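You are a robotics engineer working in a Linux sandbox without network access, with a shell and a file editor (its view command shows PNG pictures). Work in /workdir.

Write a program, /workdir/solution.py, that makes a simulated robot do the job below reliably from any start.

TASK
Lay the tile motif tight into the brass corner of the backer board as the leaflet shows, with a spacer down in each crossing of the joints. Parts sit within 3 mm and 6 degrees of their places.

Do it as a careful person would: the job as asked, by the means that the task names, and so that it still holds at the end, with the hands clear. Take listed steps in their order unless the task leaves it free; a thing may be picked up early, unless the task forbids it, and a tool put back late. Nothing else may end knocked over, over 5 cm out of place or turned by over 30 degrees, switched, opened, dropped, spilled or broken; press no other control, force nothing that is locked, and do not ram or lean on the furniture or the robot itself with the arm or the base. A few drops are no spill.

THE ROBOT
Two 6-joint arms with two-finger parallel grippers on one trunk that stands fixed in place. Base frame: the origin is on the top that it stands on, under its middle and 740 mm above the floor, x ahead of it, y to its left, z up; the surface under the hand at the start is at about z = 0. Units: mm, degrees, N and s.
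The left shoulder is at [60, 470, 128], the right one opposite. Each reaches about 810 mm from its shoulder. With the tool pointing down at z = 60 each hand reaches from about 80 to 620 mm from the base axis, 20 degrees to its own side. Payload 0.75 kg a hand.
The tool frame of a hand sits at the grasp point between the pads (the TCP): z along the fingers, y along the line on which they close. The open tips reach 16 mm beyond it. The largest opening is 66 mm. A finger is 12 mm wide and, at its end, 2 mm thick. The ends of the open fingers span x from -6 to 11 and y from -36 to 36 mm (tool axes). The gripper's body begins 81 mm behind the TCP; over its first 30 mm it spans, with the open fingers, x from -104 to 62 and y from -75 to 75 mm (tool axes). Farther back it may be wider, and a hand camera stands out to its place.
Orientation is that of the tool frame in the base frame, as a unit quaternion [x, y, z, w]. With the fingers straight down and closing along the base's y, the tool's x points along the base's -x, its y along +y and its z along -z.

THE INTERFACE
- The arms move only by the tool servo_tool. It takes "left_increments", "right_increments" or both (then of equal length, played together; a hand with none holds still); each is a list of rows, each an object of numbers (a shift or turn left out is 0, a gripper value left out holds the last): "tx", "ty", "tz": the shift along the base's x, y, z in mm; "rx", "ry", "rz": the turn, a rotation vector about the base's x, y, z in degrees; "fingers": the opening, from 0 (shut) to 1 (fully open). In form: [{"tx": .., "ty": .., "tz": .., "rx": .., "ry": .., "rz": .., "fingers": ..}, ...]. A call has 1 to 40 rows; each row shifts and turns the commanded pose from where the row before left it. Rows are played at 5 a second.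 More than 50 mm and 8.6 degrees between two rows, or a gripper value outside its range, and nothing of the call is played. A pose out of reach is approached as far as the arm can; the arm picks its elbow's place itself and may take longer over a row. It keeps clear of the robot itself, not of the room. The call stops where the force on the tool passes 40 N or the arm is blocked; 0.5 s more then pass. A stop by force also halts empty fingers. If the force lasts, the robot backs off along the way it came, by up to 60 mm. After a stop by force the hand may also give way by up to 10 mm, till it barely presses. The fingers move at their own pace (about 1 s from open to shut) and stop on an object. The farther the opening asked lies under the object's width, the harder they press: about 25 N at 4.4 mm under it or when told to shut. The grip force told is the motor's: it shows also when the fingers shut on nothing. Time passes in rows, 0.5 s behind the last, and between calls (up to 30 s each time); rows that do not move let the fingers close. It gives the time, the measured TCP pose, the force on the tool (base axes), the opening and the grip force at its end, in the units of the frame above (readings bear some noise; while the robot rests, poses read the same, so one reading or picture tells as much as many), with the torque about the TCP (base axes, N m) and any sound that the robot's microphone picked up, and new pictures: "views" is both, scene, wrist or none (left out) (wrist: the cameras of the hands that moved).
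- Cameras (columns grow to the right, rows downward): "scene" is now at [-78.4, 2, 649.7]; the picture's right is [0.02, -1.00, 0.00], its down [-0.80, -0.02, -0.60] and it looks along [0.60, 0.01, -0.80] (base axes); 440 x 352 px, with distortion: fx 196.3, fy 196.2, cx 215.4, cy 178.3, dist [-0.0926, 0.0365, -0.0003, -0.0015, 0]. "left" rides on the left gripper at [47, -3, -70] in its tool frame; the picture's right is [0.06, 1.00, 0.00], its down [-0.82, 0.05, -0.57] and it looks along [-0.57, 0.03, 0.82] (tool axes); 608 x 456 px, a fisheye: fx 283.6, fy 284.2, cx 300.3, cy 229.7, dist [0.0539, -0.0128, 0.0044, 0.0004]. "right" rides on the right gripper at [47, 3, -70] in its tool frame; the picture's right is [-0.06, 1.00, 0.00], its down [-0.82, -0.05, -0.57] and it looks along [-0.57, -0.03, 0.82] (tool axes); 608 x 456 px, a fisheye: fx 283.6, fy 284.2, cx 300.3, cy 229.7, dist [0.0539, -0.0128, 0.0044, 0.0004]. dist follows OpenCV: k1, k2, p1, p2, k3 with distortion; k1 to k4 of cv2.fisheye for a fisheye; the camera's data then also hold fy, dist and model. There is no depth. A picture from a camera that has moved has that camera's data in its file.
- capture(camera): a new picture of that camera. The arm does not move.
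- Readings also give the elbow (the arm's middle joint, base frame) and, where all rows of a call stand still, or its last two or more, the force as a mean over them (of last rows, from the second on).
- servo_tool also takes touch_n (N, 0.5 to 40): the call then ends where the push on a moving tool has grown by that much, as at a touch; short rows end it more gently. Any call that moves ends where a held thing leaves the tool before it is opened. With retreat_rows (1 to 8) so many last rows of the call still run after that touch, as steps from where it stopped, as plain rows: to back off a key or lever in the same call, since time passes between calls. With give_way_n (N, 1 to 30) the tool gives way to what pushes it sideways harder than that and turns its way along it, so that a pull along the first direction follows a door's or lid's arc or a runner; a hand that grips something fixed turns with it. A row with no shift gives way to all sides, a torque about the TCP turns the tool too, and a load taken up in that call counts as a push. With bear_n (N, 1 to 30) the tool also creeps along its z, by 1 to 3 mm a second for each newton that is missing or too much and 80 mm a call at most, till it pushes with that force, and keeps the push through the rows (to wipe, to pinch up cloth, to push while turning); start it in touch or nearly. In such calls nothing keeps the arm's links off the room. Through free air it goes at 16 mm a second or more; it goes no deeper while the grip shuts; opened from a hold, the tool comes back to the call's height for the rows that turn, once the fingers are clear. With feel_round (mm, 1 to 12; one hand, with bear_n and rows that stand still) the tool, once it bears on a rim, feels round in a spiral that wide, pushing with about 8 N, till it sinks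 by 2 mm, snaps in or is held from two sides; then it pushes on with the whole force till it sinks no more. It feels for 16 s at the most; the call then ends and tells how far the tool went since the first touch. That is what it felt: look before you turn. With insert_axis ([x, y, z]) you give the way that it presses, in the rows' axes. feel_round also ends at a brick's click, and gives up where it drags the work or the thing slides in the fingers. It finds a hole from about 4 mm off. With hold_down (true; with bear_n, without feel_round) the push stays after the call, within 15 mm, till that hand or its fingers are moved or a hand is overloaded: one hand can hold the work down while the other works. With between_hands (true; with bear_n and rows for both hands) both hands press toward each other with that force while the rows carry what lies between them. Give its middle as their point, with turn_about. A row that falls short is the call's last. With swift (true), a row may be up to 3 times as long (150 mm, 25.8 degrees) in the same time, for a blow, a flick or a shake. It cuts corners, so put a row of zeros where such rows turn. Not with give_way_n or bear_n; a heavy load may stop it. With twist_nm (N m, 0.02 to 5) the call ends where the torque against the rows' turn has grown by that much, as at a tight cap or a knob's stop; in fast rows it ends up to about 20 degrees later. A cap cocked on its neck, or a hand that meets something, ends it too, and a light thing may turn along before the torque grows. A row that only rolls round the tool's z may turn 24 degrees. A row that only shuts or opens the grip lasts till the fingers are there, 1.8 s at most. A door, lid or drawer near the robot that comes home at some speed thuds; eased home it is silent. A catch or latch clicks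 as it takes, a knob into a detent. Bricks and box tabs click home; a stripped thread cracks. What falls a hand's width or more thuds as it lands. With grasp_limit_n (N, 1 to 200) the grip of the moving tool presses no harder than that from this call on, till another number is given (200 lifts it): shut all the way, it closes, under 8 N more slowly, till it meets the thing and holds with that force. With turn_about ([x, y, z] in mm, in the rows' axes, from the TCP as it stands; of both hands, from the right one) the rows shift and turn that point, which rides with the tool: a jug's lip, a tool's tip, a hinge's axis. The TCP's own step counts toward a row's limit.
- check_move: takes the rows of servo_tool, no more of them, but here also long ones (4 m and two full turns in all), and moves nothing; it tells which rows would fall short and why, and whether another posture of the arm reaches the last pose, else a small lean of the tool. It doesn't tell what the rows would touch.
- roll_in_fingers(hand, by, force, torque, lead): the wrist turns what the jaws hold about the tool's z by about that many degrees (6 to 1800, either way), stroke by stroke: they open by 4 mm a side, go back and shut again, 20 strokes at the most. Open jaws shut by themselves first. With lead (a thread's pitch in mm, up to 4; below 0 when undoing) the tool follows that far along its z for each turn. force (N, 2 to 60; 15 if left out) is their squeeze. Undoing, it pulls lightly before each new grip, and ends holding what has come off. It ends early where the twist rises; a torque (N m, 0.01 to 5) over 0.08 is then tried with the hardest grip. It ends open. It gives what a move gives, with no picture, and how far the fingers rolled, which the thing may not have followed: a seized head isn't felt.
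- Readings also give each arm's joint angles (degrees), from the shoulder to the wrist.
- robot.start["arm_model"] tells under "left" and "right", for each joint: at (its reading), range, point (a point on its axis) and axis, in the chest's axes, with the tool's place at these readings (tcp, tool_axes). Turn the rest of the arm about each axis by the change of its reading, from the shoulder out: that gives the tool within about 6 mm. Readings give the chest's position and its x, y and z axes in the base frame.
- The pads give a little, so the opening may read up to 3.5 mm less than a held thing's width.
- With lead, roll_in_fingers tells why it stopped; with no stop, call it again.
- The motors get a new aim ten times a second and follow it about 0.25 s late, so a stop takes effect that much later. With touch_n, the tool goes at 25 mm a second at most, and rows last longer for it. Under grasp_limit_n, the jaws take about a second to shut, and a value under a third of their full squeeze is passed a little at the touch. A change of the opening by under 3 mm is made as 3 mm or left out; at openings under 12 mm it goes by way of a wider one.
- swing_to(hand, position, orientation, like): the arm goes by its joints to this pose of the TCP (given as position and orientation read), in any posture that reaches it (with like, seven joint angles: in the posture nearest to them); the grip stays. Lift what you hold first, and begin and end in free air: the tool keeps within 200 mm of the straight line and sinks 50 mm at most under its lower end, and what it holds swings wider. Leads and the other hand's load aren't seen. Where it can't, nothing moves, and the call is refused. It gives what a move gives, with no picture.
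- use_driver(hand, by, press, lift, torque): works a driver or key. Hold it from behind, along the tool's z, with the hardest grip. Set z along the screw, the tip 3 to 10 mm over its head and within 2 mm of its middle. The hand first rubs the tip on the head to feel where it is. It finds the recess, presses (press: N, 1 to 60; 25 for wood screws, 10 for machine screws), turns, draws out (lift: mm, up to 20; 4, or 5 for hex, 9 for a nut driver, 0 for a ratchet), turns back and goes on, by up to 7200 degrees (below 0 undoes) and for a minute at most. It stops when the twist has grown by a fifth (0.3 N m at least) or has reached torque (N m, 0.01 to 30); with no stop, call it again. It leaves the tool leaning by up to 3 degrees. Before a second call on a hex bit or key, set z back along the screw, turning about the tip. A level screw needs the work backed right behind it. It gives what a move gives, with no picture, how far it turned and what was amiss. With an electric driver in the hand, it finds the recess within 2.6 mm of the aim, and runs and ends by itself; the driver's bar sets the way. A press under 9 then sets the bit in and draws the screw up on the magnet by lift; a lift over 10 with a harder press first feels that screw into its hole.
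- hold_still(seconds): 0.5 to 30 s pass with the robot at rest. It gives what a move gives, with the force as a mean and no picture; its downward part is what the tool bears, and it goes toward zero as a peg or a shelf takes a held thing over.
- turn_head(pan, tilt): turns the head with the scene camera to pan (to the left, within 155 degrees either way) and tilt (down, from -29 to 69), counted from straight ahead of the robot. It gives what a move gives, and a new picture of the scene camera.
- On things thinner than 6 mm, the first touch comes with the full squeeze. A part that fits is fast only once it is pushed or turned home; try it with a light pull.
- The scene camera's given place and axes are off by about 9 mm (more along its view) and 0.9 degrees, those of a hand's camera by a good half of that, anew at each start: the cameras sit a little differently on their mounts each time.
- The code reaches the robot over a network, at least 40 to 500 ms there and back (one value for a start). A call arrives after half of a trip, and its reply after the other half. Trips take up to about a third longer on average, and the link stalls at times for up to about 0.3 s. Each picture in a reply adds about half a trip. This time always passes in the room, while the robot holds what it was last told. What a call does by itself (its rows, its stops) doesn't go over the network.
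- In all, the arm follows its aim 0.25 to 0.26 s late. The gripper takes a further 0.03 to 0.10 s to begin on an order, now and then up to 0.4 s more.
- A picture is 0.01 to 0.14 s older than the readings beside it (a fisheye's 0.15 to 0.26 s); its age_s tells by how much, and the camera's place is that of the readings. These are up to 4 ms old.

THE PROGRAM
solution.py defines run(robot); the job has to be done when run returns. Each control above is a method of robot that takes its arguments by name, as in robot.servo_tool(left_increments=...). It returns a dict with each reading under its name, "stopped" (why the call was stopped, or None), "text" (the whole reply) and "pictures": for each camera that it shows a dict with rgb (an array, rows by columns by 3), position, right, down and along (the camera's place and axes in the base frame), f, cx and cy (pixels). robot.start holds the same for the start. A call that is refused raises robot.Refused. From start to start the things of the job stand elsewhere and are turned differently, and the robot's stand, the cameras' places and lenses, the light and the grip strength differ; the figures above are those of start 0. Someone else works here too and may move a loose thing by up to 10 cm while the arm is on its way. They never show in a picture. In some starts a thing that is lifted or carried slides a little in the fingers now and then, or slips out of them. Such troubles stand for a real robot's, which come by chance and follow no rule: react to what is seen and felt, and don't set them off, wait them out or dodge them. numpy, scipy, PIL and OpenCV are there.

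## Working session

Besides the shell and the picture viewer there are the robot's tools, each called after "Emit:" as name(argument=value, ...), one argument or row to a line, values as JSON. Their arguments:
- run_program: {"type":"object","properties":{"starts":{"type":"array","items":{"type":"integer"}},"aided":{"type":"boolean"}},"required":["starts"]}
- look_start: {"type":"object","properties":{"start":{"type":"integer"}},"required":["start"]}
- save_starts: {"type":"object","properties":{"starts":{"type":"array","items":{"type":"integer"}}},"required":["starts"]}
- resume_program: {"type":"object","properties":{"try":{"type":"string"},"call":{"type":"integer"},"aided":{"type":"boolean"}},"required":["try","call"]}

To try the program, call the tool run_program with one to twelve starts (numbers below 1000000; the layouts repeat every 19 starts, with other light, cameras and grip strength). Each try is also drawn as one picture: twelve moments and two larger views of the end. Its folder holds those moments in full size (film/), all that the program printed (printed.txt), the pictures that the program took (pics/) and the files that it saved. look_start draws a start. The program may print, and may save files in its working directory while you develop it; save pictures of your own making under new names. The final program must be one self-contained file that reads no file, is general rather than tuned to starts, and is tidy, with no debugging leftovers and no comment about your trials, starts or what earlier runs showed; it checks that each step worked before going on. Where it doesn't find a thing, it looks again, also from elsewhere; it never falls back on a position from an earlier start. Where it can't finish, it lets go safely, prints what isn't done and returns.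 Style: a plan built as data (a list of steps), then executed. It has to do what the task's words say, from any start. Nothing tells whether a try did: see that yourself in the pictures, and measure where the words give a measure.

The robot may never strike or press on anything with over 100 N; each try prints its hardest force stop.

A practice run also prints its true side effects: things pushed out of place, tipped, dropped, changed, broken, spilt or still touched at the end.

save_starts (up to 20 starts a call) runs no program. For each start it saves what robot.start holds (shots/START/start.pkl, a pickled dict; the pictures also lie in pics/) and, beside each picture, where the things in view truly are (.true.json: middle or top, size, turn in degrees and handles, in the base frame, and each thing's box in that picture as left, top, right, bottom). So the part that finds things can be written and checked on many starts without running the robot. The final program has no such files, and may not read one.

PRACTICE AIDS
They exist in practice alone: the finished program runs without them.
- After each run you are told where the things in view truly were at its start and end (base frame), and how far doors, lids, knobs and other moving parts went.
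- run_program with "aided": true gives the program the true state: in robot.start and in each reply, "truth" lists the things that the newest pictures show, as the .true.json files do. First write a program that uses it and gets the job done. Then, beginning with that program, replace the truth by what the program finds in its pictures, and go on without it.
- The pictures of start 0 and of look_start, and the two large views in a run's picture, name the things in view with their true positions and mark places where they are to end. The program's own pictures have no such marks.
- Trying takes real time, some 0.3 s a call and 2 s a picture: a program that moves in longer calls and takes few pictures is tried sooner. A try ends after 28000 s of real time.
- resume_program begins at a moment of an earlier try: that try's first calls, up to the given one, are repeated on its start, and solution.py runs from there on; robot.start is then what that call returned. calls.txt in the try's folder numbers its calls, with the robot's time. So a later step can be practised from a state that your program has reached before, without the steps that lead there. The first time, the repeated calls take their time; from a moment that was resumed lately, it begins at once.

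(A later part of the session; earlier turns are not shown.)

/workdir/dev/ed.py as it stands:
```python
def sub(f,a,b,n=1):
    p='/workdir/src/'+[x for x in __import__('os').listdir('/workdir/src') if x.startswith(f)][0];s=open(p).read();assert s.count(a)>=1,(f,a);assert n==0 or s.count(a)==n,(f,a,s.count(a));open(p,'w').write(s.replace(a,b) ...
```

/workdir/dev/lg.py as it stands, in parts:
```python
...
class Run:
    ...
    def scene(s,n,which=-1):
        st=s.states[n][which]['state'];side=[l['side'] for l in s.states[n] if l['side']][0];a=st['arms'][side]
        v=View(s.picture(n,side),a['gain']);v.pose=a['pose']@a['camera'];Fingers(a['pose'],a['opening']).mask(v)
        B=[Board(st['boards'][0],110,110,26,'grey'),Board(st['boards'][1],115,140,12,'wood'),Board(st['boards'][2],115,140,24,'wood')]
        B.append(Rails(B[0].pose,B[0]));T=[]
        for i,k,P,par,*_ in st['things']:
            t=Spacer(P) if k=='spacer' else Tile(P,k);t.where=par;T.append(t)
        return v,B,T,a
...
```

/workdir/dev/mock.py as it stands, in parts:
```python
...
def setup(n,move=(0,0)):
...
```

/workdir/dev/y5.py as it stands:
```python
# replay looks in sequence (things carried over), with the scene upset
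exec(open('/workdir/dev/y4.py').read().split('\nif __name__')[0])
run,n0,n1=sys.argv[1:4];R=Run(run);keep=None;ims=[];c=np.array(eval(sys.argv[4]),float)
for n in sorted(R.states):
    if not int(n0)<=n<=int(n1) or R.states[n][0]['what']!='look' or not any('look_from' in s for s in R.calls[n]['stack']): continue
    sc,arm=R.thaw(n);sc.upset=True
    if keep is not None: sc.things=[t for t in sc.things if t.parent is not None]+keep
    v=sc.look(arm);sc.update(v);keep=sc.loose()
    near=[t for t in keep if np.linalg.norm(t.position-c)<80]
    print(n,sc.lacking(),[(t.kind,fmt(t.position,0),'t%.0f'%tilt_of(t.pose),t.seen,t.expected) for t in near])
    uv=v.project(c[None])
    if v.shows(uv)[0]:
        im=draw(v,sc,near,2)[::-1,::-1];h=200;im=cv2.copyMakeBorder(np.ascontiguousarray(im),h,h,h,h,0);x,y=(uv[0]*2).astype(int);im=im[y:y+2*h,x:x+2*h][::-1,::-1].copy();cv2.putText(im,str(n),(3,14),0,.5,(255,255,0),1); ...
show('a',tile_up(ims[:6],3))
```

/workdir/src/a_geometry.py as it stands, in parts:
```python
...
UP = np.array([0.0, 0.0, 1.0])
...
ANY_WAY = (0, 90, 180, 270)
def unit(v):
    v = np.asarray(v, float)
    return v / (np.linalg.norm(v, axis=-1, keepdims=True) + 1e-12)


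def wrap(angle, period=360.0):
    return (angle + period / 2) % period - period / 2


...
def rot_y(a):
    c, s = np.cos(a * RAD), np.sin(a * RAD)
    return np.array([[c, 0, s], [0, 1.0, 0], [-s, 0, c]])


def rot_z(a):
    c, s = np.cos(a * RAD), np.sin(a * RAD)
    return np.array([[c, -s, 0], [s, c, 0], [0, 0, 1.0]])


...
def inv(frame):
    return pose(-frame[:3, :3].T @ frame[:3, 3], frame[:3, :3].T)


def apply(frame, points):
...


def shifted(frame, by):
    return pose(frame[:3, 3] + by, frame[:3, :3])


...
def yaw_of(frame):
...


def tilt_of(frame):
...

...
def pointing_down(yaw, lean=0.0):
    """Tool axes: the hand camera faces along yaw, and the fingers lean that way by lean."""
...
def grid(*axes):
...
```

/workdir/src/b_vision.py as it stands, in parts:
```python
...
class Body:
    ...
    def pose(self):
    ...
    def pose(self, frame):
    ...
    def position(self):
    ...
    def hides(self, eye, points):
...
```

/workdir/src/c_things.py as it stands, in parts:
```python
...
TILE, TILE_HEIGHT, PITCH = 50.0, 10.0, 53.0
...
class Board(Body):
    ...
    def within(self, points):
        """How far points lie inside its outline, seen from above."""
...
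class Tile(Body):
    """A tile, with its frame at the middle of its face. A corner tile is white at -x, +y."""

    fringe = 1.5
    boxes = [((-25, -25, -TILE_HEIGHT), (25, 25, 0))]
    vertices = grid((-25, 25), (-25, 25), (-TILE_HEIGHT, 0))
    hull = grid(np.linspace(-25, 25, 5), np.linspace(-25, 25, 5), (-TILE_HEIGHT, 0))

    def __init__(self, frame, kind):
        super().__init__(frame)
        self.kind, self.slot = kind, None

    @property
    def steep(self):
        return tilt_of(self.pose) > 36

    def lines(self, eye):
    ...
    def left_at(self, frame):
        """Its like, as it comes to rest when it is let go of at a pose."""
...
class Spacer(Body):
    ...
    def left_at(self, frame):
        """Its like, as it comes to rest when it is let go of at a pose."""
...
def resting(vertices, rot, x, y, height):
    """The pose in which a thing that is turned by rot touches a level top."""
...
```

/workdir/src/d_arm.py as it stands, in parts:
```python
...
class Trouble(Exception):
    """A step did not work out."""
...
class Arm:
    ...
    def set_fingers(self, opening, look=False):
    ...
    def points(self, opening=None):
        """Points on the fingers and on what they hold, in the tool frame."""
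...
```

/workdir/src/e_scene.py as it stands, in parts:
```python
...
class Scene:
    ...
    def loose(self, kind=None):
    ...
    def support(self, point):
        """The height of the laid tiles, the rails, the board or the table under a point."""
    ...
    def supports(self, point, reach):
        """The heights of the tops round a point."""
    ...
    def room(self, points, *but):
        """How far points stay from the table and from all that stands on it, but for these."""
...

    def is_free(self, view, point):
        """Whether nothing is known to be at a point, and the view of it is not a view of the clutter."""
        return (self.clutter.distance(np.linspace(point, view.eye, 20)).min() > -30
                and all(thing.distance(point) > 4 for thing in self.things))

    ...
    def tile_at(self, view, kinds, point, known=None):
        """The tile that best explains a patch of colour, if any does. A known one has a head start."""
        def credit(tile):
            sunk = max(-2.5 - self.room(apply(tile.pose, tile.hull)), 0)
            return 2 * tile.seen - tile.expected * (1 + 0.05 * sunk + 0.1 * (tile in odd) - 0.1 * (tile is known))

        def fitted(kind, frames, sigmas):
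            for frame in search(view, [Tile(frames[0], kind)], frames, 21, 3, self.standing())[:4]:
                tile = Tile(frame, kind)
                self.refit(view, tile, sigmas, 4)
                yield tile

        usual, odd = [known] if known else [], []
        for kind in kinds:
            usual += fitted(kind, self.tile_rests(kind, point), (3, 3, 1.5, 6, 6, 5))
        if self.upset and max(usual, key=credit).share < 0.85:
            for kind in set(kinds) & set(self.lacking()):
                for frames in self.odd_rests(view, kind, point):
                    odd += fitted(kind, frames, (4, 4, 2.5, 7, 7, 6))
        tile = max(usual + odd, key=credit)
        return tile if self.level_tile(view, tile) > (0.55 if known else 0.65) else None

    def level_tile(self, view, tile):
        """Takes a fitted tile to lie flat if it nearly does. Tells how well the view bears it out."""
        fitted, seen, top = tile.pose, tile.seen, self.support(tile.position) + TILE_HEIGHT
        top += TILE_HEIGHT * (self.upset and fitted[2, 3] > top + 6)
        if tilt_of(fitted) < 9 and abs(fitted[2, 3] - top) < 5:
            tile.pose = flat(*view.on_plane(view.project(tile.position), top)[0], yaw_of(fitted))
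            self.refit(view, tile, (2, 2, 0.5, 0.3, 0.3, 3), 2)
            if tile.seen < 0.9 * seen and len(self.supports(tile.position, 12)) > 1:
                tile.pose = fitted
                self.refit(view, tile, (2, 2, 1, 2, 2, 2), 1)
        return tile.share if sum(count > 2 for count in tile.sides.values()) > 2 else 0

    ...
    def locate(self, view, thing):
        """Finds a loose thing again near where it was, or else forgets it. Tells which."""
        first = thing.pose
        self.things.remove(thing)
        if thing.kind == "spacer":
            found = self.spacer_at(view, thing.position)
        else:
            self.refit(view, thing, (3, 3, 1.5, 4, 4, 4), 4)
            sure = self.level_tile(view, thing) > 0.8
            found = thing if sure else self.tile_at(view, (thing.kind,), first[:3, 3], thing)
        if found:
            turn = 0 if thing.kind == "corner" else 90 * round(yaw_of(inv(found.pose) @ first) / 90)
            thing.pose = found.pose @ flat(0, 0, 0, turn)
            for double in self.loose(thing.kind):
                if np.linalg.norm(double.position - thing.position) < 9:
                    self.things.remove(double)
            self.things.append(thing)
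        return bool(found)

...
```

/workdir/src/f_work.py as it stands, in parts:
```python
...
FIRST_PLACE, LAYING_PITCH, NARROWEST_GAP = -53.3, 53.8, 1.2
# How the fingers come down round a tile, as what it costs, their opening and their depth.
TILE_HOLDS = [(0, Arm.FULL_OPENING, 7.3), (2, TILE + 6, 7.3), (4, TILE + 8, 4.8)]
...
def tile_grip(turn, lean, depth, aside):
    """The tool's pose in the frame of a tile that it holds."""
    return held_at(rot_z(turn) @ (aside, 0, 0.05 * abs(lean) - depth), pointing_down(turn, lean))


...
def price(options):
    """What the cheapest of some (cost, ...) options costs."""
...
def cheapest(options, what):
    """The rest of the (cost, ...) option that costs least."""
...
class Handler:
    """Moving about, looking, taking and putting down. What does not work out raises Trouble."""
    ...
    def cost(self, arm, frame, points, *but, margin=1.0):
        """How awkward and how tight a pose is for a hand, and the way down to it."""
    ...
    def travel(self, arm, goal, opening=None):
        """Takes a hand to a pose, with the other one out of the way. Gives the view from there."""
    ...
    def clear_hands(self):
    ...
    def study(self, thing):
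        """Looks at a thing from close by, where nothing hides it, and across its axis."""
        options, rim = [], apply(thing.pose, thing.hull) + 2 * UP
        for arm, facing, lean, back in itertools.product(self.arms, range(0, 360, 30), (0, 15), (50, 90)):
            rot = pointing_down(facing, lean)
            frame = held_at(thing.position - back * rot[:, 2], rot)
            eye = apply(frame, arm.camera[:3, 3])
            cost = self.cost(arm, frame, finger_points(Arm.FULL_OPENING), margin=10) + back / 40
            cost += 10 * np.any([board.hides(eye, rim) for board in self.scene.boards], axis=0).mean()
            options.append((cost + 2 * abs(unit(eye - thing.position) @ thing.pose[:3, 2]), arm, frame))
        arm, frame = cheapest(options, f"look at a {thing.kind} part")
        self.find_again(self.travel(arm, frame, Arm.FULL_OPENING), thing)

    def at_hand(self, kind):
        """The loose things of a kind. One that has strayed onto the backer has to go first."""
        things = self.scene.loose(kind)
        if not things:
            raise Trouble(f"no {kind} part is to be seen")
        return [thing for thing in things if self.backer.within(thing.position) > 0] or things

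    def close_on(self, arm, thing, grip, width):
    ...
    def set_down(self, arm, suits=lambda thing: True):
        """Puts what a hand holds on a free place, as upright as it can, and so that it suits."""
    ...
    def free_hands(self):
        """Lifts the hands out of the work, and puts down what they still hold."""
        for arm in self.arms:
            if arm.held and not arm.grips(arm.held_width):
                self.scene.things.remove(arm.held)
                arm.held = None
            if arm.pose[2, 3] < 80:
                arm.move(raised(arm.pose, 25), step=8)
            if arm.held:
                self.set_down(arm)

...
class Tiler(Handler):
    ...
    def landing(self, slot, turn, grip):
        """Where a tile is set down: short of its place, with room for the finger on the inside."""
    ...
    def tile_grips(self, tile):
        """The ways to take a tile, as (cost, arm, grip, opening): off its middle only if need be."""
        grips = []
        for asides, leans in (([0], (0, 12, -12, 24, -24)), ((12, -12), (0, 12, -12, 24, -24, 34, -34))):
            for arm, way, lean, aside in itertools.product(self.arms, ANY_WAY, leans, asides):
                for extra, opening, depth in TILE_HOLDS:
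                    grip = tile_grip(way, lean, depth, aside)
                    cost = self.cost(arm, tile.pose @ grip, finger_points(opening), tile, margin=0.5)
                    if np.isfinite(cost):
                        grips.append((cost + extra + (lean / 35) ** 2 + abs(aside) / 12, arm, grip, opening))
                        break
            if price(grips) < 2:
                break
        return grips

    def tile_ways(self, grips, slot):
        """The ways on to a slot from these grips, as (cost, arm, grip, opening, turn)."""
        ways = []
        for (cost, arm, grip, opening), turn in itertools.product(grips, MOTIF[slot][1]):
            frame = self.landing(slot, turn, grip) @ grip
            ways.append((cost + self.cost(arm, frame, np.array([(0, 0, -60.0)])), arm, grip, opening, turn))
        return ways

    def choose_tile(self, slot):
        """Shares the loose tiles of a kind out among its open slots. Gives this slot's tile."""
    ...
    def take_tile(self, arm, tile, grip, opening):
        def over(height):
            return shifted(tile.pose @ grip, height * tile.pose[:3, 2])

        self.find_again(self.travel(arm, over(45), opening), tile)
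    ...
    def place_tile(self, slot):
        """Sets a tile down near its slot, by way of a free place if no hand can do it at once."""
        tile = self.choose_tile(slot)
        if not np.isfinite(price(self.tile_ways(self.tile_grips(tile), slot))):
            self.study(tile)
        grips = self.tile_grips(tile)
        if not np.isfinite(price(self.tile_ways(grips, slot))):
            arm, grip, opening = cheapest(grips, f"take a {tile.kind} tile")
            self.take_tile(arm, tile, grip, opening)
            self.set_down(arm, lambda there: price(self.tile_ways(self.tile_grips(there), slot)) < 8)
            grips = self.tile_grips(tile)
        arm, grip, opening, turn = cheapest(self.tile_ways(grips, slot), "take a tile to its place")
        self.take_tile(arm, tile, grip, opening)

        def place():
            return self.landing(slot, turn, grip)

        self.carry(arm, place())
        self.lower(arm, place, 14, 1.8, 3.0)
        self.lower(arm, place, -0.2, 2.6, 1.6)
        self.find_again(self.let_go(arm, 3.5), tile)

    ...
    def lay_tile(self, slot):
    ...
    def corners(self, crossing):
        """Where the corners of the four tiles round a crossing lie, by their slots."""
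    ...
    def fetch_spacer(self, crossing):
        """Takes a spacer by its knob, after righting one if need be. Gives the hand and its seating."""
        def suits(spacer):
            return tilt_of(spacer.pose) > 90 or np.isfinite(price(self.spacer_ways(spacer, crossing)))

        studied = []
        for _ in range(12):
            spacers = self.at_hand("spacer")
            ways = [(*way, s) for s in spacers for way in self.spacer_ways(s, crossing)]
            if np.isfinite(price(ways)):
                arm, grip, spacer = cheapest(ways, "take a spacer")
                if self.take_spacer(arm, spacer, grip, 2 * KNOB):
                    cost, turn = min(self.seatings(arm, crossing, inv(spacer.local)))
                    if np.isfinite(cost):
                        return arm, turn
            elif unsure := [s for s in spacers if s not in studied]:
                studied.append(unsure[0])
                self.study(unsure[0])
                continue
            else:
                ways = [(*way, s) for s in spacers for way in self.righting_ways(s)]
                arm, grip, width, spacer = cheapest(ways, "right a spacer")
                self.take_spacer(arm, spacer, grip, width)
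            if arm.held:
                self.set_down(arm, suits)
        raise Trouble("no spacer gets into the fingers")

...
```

View /workdir/view/a.png

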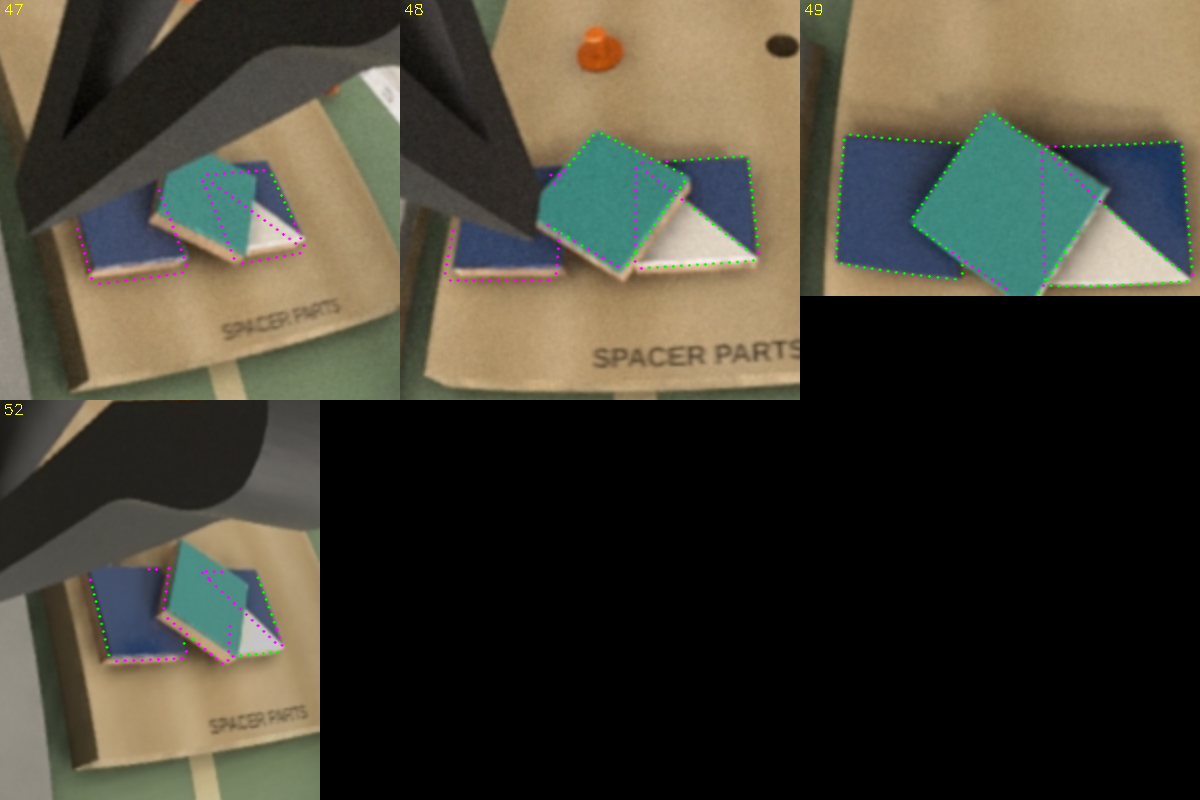

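```bash
cd /workdir; cat > /tmp/e2.py <<'E'
exec(open('/workdir/dev/ed.py').read())
sub('c','''    hull = grid(np.linspace(-25, 25, 5), np.linspace(-25, 25, 5), (-TILE_HEIGHT, 0))
''','''    hull = grid(np.linspace(-25, 25, 5), np.linspace(-25, 25, 5), (-TILE_HEIGHT, 0))
    core = grid(np.linspace(-22, 22, 5), np.linspace(-22, 22, 5), [-TILE_HEIGHT / 2])
''')
sub('e','''            sunk = max(-2.5 - self.room(apply(tile.pose, tile.hull)), 0)
            return 2 * tile.seen - tile.expected * (1 + 0.05 * sunk + 0.1 * (tile in odd) - 0.1 * (tile is known))
''','''            handicap = 0.05 * self.sunk(tile) + 0.1 * (tile in odd) - 0.1 * (tile is known)
            return 2 * tile.seen - tile.expected * (1 + handicap)
''')
sub('e','''        if self.upset and max(usual, key=credit).share < 0.85:
''','''        tile = max(usual, key=credit)
        if self.upset and (tile.share < 0.85 or self.sunk(tile) > 2):
''')
sub('e','''    def level_tile(self, view, tile):''','''    def sunk(self, tile):
        """How much deeper a fitted tile lies in other things than a fit may fairly be off."""
        return max(2.5 - self.room(apply(tile.pose, tile.core), tile), 0)

    def level_tile(self, view, tile):''')
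sub('e','''            sure = self.level_tile(view, thing) > 0.8
''','''            sure = self.level_tile(view, thing) > 0.8 and not (self.upset and self.sunk(thing) > 2)
''')
sub('e','''    def is_free(self, view, point):''','''    def is_astray(self, thing):
        """Whether a loose thing lies on the backer, or is a tile that lies on something else."""
        return self.backer.within(thing.position) > 0 or (
            thing.kind != "spacer" and thing.position[2] > max(self.supports(thing.position, 22)) + TILE_HEIGHT + 3)

    def is_free(self, view, point):''')
sub('f','''        """The loose things of a kind. One that has strayed onto the backer has to go first."""
        things = self.scene.loose(kind)
        if not things:
            raise Trouble(f"no {kind} part is to be seen")
        return [thing for thing in things if self.backer.within(thing.position) > 0] or things
''','''        """The loose things of a kind. One that has gone astray has to go first."""
        things = self.scene.loose(kind)
        if not things:
            self.scene.upset = True
            raise Trouble(f"no {kind} part is to be seen")
        return [thing for thing in things if self.scene.is_astray(thing)] or things
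''')
sub('f','''                self.scene.things.remove(arm.held)
                arm.held = None
''','''                self.scene.things.remove(arm.held)
                arm.held, self.scene.upset = None, True
''')
sub('f','''        """Looks at a thing from close by, where nothing hides it, and across its axis."""
        options, rim = [], apply(thing.pose, thing.hull) + 2 * UP
        for arm, facing, lean, back in itertools.product(self.arms, range(0, 360, 30), (0, 15), (50, 90)):
''','''        """Looks from close by, where nothing hides it, at a spacer's side or a tile's face."""
        options, rim = [], apply(thing.pose, thing.hull) + 2 * UP
        leans, slope = ((0, 15), 0) if thing.kind == "spacer" else ((0, 15, -20), 0.9)
        for arm, facing, lean, back in itertools.product(self.arms, range(0, 360, 30), leans, (50, 90)):
''')
sub('f','''            cost += 10 * np.any([board.hides(eye, rim) for board in self.scene.boards], axis=0).mean()
            options.append((cost + 2 * abs(unit(eye - thing.position) @ thing.pose[:3, 2]), arm, frame))
        arm, frame''','''            hidden = np.any([board.hides(eye, rim) for board in self.scene.boards], axis=0).mean()
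            cost += 2 * abs(unit(eye - thing.position) @ thing.pose[:3, 2] - slope)
            options.append((cost + hidden * (1 if slope else 10), arm, frame))
        if not np.isfinite(price(options)):
            self.scene.things.remove(thing)
        arm, frame''')
sub('f','''(aside, 0, 0.05 * abs(lean) - depth)''','''(aside, 0, min(0.05 * abs(lean), 2.3) - depth)''')
sub('f','''        """The ways to take a tile, as (cost, arm, grip, opening): off its middle only if need be."""
        grips = []
        for asides, leans in (([0], (0, 12, -12, 24, -24)), ((12, -12), (0, 12, -12, 24, -24, 34, -34))):
            for arm, way, lean, aside in itertools.product(self.arms, ANY_WAY, leans, asides):
                for extra, opening, depth in TILE_HOLDS:
''','''        """The ways to take a tile, as (cost, arm, grip, opening): plain ones, if there are any."""
        grips = []
        for asides, leans in TILE_GRIPS[:3 if tile.steep else 2]:
            for arm, way, lean, aside in itertools.product(self.arms, ANY_WAY, leans, asides):
                if (tile.pose[:3, :3] @ pointing_down(way, lean))[2, 2] > -0.5:
                    continue
                for extra, opening, depth in TILE_HOLDS:
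''')
sub('f','''grips.append((cost + extra + (lean / 35) ** 2 + abs(aside) / 12, arm, grip, opening))''',
 '''extra += min((lean / 35) ** 2, abs(lean) / 25) + abs(aside) / 12
                        grips.append((cost + extra, arm, grip, opening))''')
sub('f','''# How the fingers come down round a tile''','''# How far off its middle a tile is taken and how the fingers lean to it, the plainest first.
TILE_GRIPS = [([0], (0, 12, -12, 24, -24)), ((12, -12), (0, 12, -12, 24, -24, 34, -34)),
              ((0, 12, -12), [*range(46, 180, 8), *range(-46, -180, -8)])]
# How the fingers come down round a tile''')
sub('f','''            frame = self.landing(slot, turn, grip) @ grip
            ways.append((cost + self.cost(arm, frame, np.array([(0, 0, -60.0)])), arm, grip, opening, turn))
''','''            if tilt_of(grip) > 140:
                frame = self.landing(slot, turn, grip) @ grip
                ways.append((cost + self.cost(arm, frame, np.array([(0, 0, -60.0)])), arm, grip, opening, turn))
''')
sub('f','''            return shifted(tile.pose @ grip, height * tile.pose[:3, 2])
''','''            frame = tile.pose @ grip
            return shifted(frame, height * (unit(UP - frame[2, 1] * frame[:3, 1]) if tile.steep else tile.pose[:3, 2]))
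''')
sub('f','''        tile = self.choose_tile(slot)
        if not np.isfinite(price(self.tile_ways(self.tile_grips(tile), slot))):
            self.study(tile)
        grips = self.tile_grips(tile)
        if not np.isfinite(price(self.tile_ways(grips, slot))):
            arm, grip, opening = cheapest(grips, f"take a {tile.kind} tile")
            self.take_tile(arm, tile, grip, opening)
            self.set_down(arm, lambda there: price(self.tile_ways(self.tile_grips(there), slot)) < 8)
            grips = self.tile_grips(tile)
        arm, grip, opening, turn = cheapest(self.tile_ways(grips, slot), "take a tile to its place")
        self.take_tile(arm, tile, grip, opening)

        def place():
            return self.landing(slot, turn, grip)

''','''        def ways(thing):
            return self.tile_ways(self.tile_grips(thing), slot)

        def place():
            return self.landing(slot, turn, grip)

        tile = self.choose_tile(slot)
        if tile.steep or not np.isfinite(price(ways(tile))):
            self.study(tile)
        for _ in range(3):
            if np.isfinite(price(ways(tile))):
                break
            arm, grip, opening = cheapest(self.tile_grips(tile), f"take a {tile.kind} tile")
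            self.take_tile(arm, tile, grip, opening)
            self.set_down(arm, lambda there: there.steep or price(ways(there)) < 8)
        arm, grip, opening, turn = cheapest(ways(tile), "take a tile to its place")
        self.take_tile(arm, tile, grip, opening)
''')
E
python3 /tmp/e2.py; python3 dev/y5.py 014:53 47 55 '(282,-239,39)'; cat dev/exp12.py; cat dev/build.py; cat dev/mock.py
```

```text
47 [] [('corner', '(273 -277 34)', 't0', 89, 91), ('blue', '(273 -197 34)', 't0', 62, 62), ('teal', '(281 -243 44)', 't0', 29, 30)]
48 [] [('corner', '(273 -277 34)', 't0', 89, 91), ('blue', '(273 -197 34)', 't0', 62, 62), ('teal', '(280 -244 44)', 't0', 46, 46)]
49 [] [('corner', '(273 -277 34)', 't0', 89, 91), ('blue', '(277 -199 34)', 't0', 47, 47), ('teal', '(279 -243 44)', 't0', 60, 64)]
50 [] [('corner', '(273 -277 34)', 't0', 89, 91), ('blue', '(277 -199 34)', 't0', 47, 47), ('teal', '(279 -243 44)', 't0', 60, 64)]
52 [] [('corner', '(273 -277 34)', 't0', 89, 91), ('blue', '(277 -199 34)', 't0', 47, 47), ('teal', '(279 -243 44)', 't0', 60, 64)]
53 [] [('corner', '(273 -277 34)', 't0', 89, 91), ('blue', '(277 -199 34)', 't0', 47, 47), ('teal', '(279 -243 44)', 't0', 60, 64)]
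54 [] [('corner', '(273 -277 34)', 't0', 89, 91), ('blue', '(277 -199 34)', 't0', 47, 47), ('teal', '(279 -243 44)', 't0', 60, 64)]
55 [] [('corner', '(273 -277 34)', 't0', 89, 91), ('blue', '(277 -199 34)', 't0', 47, 47), ('teal', '(279 -243 44)', 't0', 60, 64)]


# ---- experiment: dragging by the face
def _drags(w):
    for slot, axis, by in (((0, 1), 1, 3), ((0, 1), 0, 3), ((0, 0), 0, 2.5), ((0, 1), 1, -2.5), ((0, 0), 0, -2.0), ((0, 0), 1, 2.0)):
        a = [w.lies(s).round(1) for s in ((0, 0), (0, 1))]
        try:
            w.drag_tile(slot, axis, w.lies(slot)[axis] + by)
        except Trouble as e:
            print(e); w.free_hands()
        print(slot, axis, by, *[(w.lies(s) - b).round(1) for s, b in zip(((0, 0), (0, 1)), a)], round(w.skew(slot), 1))
PLAN = PLAN[:5] + [("drags", _drags, ()), PLAN[-1]]
import sys,glob
src=''.join(open(f).read() for f in sorted(glob.glob('/workdir/src/[a-z]_*.py')))
for extra in sys.argv[1:]: src+=open('/workdir/dev/'+extra+'.py').read()
compile(src,'solution.py','exec');open('/workdir/solution.py','w').write(src);print(src.count('\n'),'lines')
exec(open('/workdir/dev/dbg.py').read())
import time,traceback
class Fake:
    class Refused(Exception): pass
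    def __init__(s,n):
        s.start=start_of(n);s.n=n;s.state={k:v for k,v in s.start.items() if k.startswith(('left_','right_'))};s.t=0;s.pics=0;s.calls=0
        s.sv={d:Servo(Linkage(s.start,d)) for d in('left','right')};s.cmd={d:reading(s.start,d) for d in s.sv};s.rng=np.random.default_rng(n)
    def capture(s,camera): return s.start
    def servo_tool(s,views=None,swift=False,**kw):
        (k,rows),=kw.items();d=k.split('_')[0];assert 1<=len(rows)<=40,len(rows);s.calls+=1;s.t+=len(rows)*.2+.8;s.pics+=bool(views)
        q=np.array(s.state[d+'_joint angles'])[JOINTS];sv=s.sv[d]
        for r in rows:
            st=np.array([r[a] for a in('tx','ty','tz','rx','ry','rz')]);m=3 if swift else 1
            assert np.linalg.norm(st[:3])<50*m and np.linalg.norm(st[3:])<8.6*m,st
            s.cmd[d]=stepped(s.cmd[d],st);aim=sv.aim(s.cmd[d])
            q=np.clip(q,aim-sv.lag(q,np.ones(6)),aim-sv.lag(q,-np.ones(6)))
            q=np.clip(q,aim-sv.lag(q,np.ones(6)),aim-sv.lag(q,-np.ones(6)))
            if 'fingers' in r:
                o=r['fingers']*66;s.state[d+'_grip_force']=0
                if o==0: o=s.width-1;s.state[d+'_grip_force']=25
                s.state[d+'_opening']=o
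        T=sv.linkage.tool(q);J=np.zeros(7);J[JOINTS]=q
        s.state.update({d+'_position':T[:3,3],d+'_orientation':Rotation.from_matrix(T[:3,:3]).as_quat(),d+'_joint angles':J})
        return dict(s.state,stopped=None,text='')
def setup(n,move=(0,0)):
    rb=Fake(n);w=Tiler(rb);sc=w.scene;T=truth_of(n);sc.find_boards(rb.start['pictures']['scene'])
    for b,nm in zip(sc.boards,('backer board','tile parts board','spacer parts board')):
        t=[t for t in T if t['name']==nm]
        if t:b.pose=flat(*t[0]['centre'][:2],0,t[0]['yaw'])
    if n==9: sc.boards[1].pose=flat(300,297,0,-90)
    sc.backer.pose=shifted(sc.backer.pose,(*move,0))
    X=np.arange(68)[:,None]*5+300.;Y=np.arange(240)[None]*5-600.;sb=sc.boards[2].position;tb=sc.boards[1].position;fx=527 if max(sb[0],tb[0])>312 else 477;cy={4:-91,13:59,18:59}.get(n,9 if tb[1]>275 else -41)
    sc.clutter.depths=np.minimum(X-fx,np.where(Y<cy-150,Y-(cy-150),999));sc.clutter.places=np.array([b.position[:2] for b in sc.boards])
    plain=sorted([t for t in T if t['name']=='plain tile'],key=lambda t:t['centre'][1]);kinds=['teal','blue']+list(rb.rng.permutation(['teal','blue','yellow']))
    for t in T:
        c=np.array(t['centre'])
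        if t['name'].endswith(' tile'):
            R=rot_z(t['yaw'])
            if t['tilt']:
                b=sc.boards[1];l=apply(inv(b.pose),c)[:2];ax=np.argmax(abs(l)-b.corners[2]);o=yaw_of(b.pose)+90*ax+180*(l[ax]<0);R=rot_z(o)@rot_y(t['tilt'])@rot_z(t['yaw']-o)
            sc.things.append(Tile(pose(c+5*R[:,2],R),'corner' if 'corner' in t['name'] else kinds[plain.index(t)]))
        if t['name']=='tile spacer':
            R=rot_z(rb.rng.uniform(0,360))@rot_y(t['tilt'])@rot_z(45*(t['tilt']==44));sc.things.append(Spacer(pose(c-5*R[:,2],R)))
    while not w.all_known():
        ks=[t.kind for t in sc.things]
        for k,m in(('corner',4),('teal',2),('blue',2),('yellow',1),('spacer',4)):
            if ks.count(k)<m:
                p=apply(sc.boards[2 if k=='spacer' else 1].pose,(*rb.rng.uniform(-90,90,2),0))
                if all(t.distance(p+UP*20)>45 for t in sc.things): sc.things.append(Spacer(pose(p+UP*24)) if k=='spacer' else Tile(pose(p+UP*22),k))
    def look(arm):
        if arm.held: arm.held.match=1
        for t in sc.things:t.seen=t.expected=50
        return 1
    def locate(v,t):
        if t.kind=='spacer' and 20<tilt_of(t.pose)<70: t.pose=resting(t.vertices,rot_z(np.arctan2(t.pose[1,2],t.pose[0,2])/RAD)@rot_y(54.5),*t.position[:2],sc.support(t.position))
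        elif t.kind=='spacer' and 70<tilt_of(t.pose)<150: t.pose=resting(t.vertices,rot_z(np.arctan2(t.pose[1,2],t.pose[0,2])/RAD)@rot_y(116),*t.position[:2],sc.support(t.position))
        elif t.kind!='spacer' and tilt_of(t.pose)<9: t.pose=flat(*t.position[:2],sc.support(t.position-UP*0)+10 if sc.backer.within(t.position)<0 else 36,yaw_of(t.pose))
        return True
    sc.look=look;sc.locate=locate;sc.update=lambda v:None;w.is_down=lambda *a:True;sc.find_boards=lambda p:None
    co=w.close_on
    def close_on(arm,thing,grip,width):
        rb.width=width;rb.notes.append('%s%s%d'%(arm.side[0],thing.kind[0],tilt_of(thing.pose)));co(arm,thing,grip,width)
    rb.notes=[];w.close_on=close_on
    return rb,w
if __name__=='__main__':
  for a in sys.argv[1:]:
    n,*mv=map(int,a.split(','));rb,w=setup(n,mv or (0,0));t0=time.time()
    for step in PLAN:
        try: step[1](w,*step[2])
        except Trouble as e: print('  ',step[0],e);break
    print(a,'sim %.0f s, %d calls, %d pics, cpu %.0f'%(rb.t,rb.calls,rb.pics,time.time()-t0),' '.join(rb.notes))
```

```bash
cd /workdir; sed -i 's/while not w.all_known():/while sc.lacking():/' dev/mock.py; cat > dev/y6.py <<'E'
# offline: right a tile from odd poses
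exec(open('/workdir/dev/mock.py').read().split("\nif __name__")[0])
for a in sys.argv[1:]:
  for mode in ('edge+','edge-','over','down','edgeL'):
    rb,w=setup(int(a));sc=w.scene;t0=time.time();loc=sc.locate
    def locate(v,t):
        if t.kind!='spacer' and t.position[2]>20 and 9<tilt_of(t.pose)<75 and sc.support(t.position)>0 and len(sc.supports(t.position,22))==1: t.pose=t.left_at(t.pose).pose
        return loc(v,t)
    sc.locate=locate
    t=sc.loose('corner')[0];B=sc.backer.pose;side=1 if mode=='edgeL' else -1
    R={'edge+':rot_z(90)@rot_y(90),'edge-':rot_z(-90)@rot_y(90),'edgeL':rot_z(90)@rot_y(90),'over':rot_z(90)@rot_y(138),'down':rot_y(180)}[mode]
    R=rot_z(wrap(yaw_of(B),90))@R;c=sc.backer.position+rot_z(wrap(yaw_of(B),90))@(0,side*(116 if 'edge' in mode else 128),0)
    if mode=='down': t.pose=resting(t.vertices,R,*sc.backer.position[:2],26)
    else: t.pose=resting(t.vertices,R,*c[:2],0)
    for o in sc.loose('corner'):
        if o is not t: sc.things.remove(o)
    w.clear_hands()
    try: w.lay_tile((0,0));r='ok'
    except Trouble as e: r=str(e)
    print(a,mode,'room %.0f'%0,r,' '.join(rb.notes),'cpu %.0f'%(time.time()-t0))
E
python3 dev/y6.py 0 7 11 17
```

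```text
0 edge+ room 0 ok rc90 rc0 cpu 4
0 edge- room 0 ok rc90 rc0 cpu 5
0 over room 0 ok rc138 rc0 cpu 6
0 down room 0 ok lc180 lc100 rc0 cpu 7
0 edgeL room 0 ok lc90 rc0 cpu 4
7 edge+ room 0 ok rc90 rc0 cpu 3
7 edge- room 0 ok rc90 rc0 cpu 4
7 over room 0 ok rc138 rc0 cpu 6
7 down room 0 ok lc180 lc100 lc0 cpu 6
7 edgeL room 0 ok lc90 cpu 3
11 edge+ room 0 ok lc90 lc0 cpu 4
11 edge- room 0 ok rc90 lc0 cpu 6
11 over room 0 ok lc138 lc0 cpu 6
11 down room 0 ok rc180 rc108 lc0 cpu 5
11 edgeL room 0 ok lc90 cpu 3
17 edge+ room 0 ok rc90 rc0 cpu 4
17 edge- room 0 ok rc90 rc0 cpu 4
17 over room 0 ok rc138 rc0 cpu 5
17 down room 0 ok lc180 lc100 lc0 cpu 7
17 edgeL room 0 ok lc90 cpu 3
```

```bash
cd /workdir; cat > /tmp/e3.py <<'E'
exec(open('/workdir/dev/ed.py').read())
sub('f','''[*range(46, 180, 8), *range(-46, -180, -8)]''','''[*range(48, 139, 9), *range(-48, -139, -9)]''')
sub('f','''lambda there: there.steep or price(ways(there)) < 8)''','''lambda there: tilt_of(there.pose) < 97 if there.steep else price(ways(there)) < 8)''')
sub('f','''                studied.append(unsure[0])
                self.study(unsure[0])
                continue''','''                studied.append(unsure[0])
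                self.study(unsure[0])
                continue''')
E
python3 /tmp/e3.py; python3 dev/y6.py 0 11 | grep -E 'down|over'
cat > dev/exp15.py <<'E'


# ---- experiment: let tiles fall on awkward places, to practise the recovery
_carry = Handler.carry; _done = []; _rng = None
def _spoil(w, arm, place):
    global _rng
    sc, t = w.scene, arm.held
    if _rng is None: _rng = np.random.default_rng(int(abs(sc.backer.position[0]) * 1000))
    key = STACK[0]
    if t.kind == "spacer" or "set_down" in " ".join(STACK) or key in _done: return _carry(w, arm, place)
    _done.append(key)
    for _ in range(300):
        mode = _rng.choice(["gap", "gap", "stack", "edge", "turned", "rail"])
        rot = pointing_down(_rng.uniform(0, 360), _rng.uniform(-15, 15)); z = _rng.uniform(58, 68)
        if mode in ("gap", "edge"):
            b = sc.boards[_rng.integers(3)]; ax = _rng.integers(2); p = _rng.uniform(-90, 90, 2); p[ax] = _rng.choice([-1, 1]) * (b.corners[2][ax] + _rng.uniform(2, 14))
            p = apply(b.pose, (*p, 0))
            gap = sum(o.within(p) > -35 for o in sc.boards) > 1
            if gap != (mode == "gap"): continue
        elif mode == "stack":
            L = sc.loose(); p = L[_rng.integers(len(L))].position * (1, 1, 0) + np.r_[_rng.uniform(-30, 30, 2), 0]
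        elif mode == "rail":
            p = apply(sc.backer.pose, (_rng.uniform(-90, 90), _rng.uniform(40, 100), 0))
        else:
            b = sc.boards[_rng.integers(1, 3)]; p = apply(b.pose, (*_rng.uniform(-70, 70, 2), 0))
        if mode in ("gap", "turned"):
            rot = pointing_down(_rng.uniform(0, 360), _rng.choice([-1, 1]) * _rng.uniform(30, 50)); z += 8
        goal = pose(p + UP * z, rot @ t.local[:3, :3])
        frame = goal @ inv(t.local)
        if np.isfinite(w.cost(arm, frame, arm.points(66), margin=3)) and sc.clutter.depth(p) < -50: break
    w.travel(arm, frame); arm.set_fingers(66)
    print("drop", SPY.n, mode, p.round(), round(tilt_of(goal)))
    raise Trouble("slipped (on purpose)")
Handler.carry = _spoil
PLAN = PLAN[:8] + [PLAN[-1]]
E
python3 dev/build.py harness exp15
```

```text
0 over room 0 ok rc138 rc0 cpu 4
0 down room 0 ok lc180 lc96 rc0 cpu 4
11 over room 0 ok lc138 lc0 cpu 3
11 down room 0 ok rc180 rc96 lc0 cpu 5
2413 lines
```

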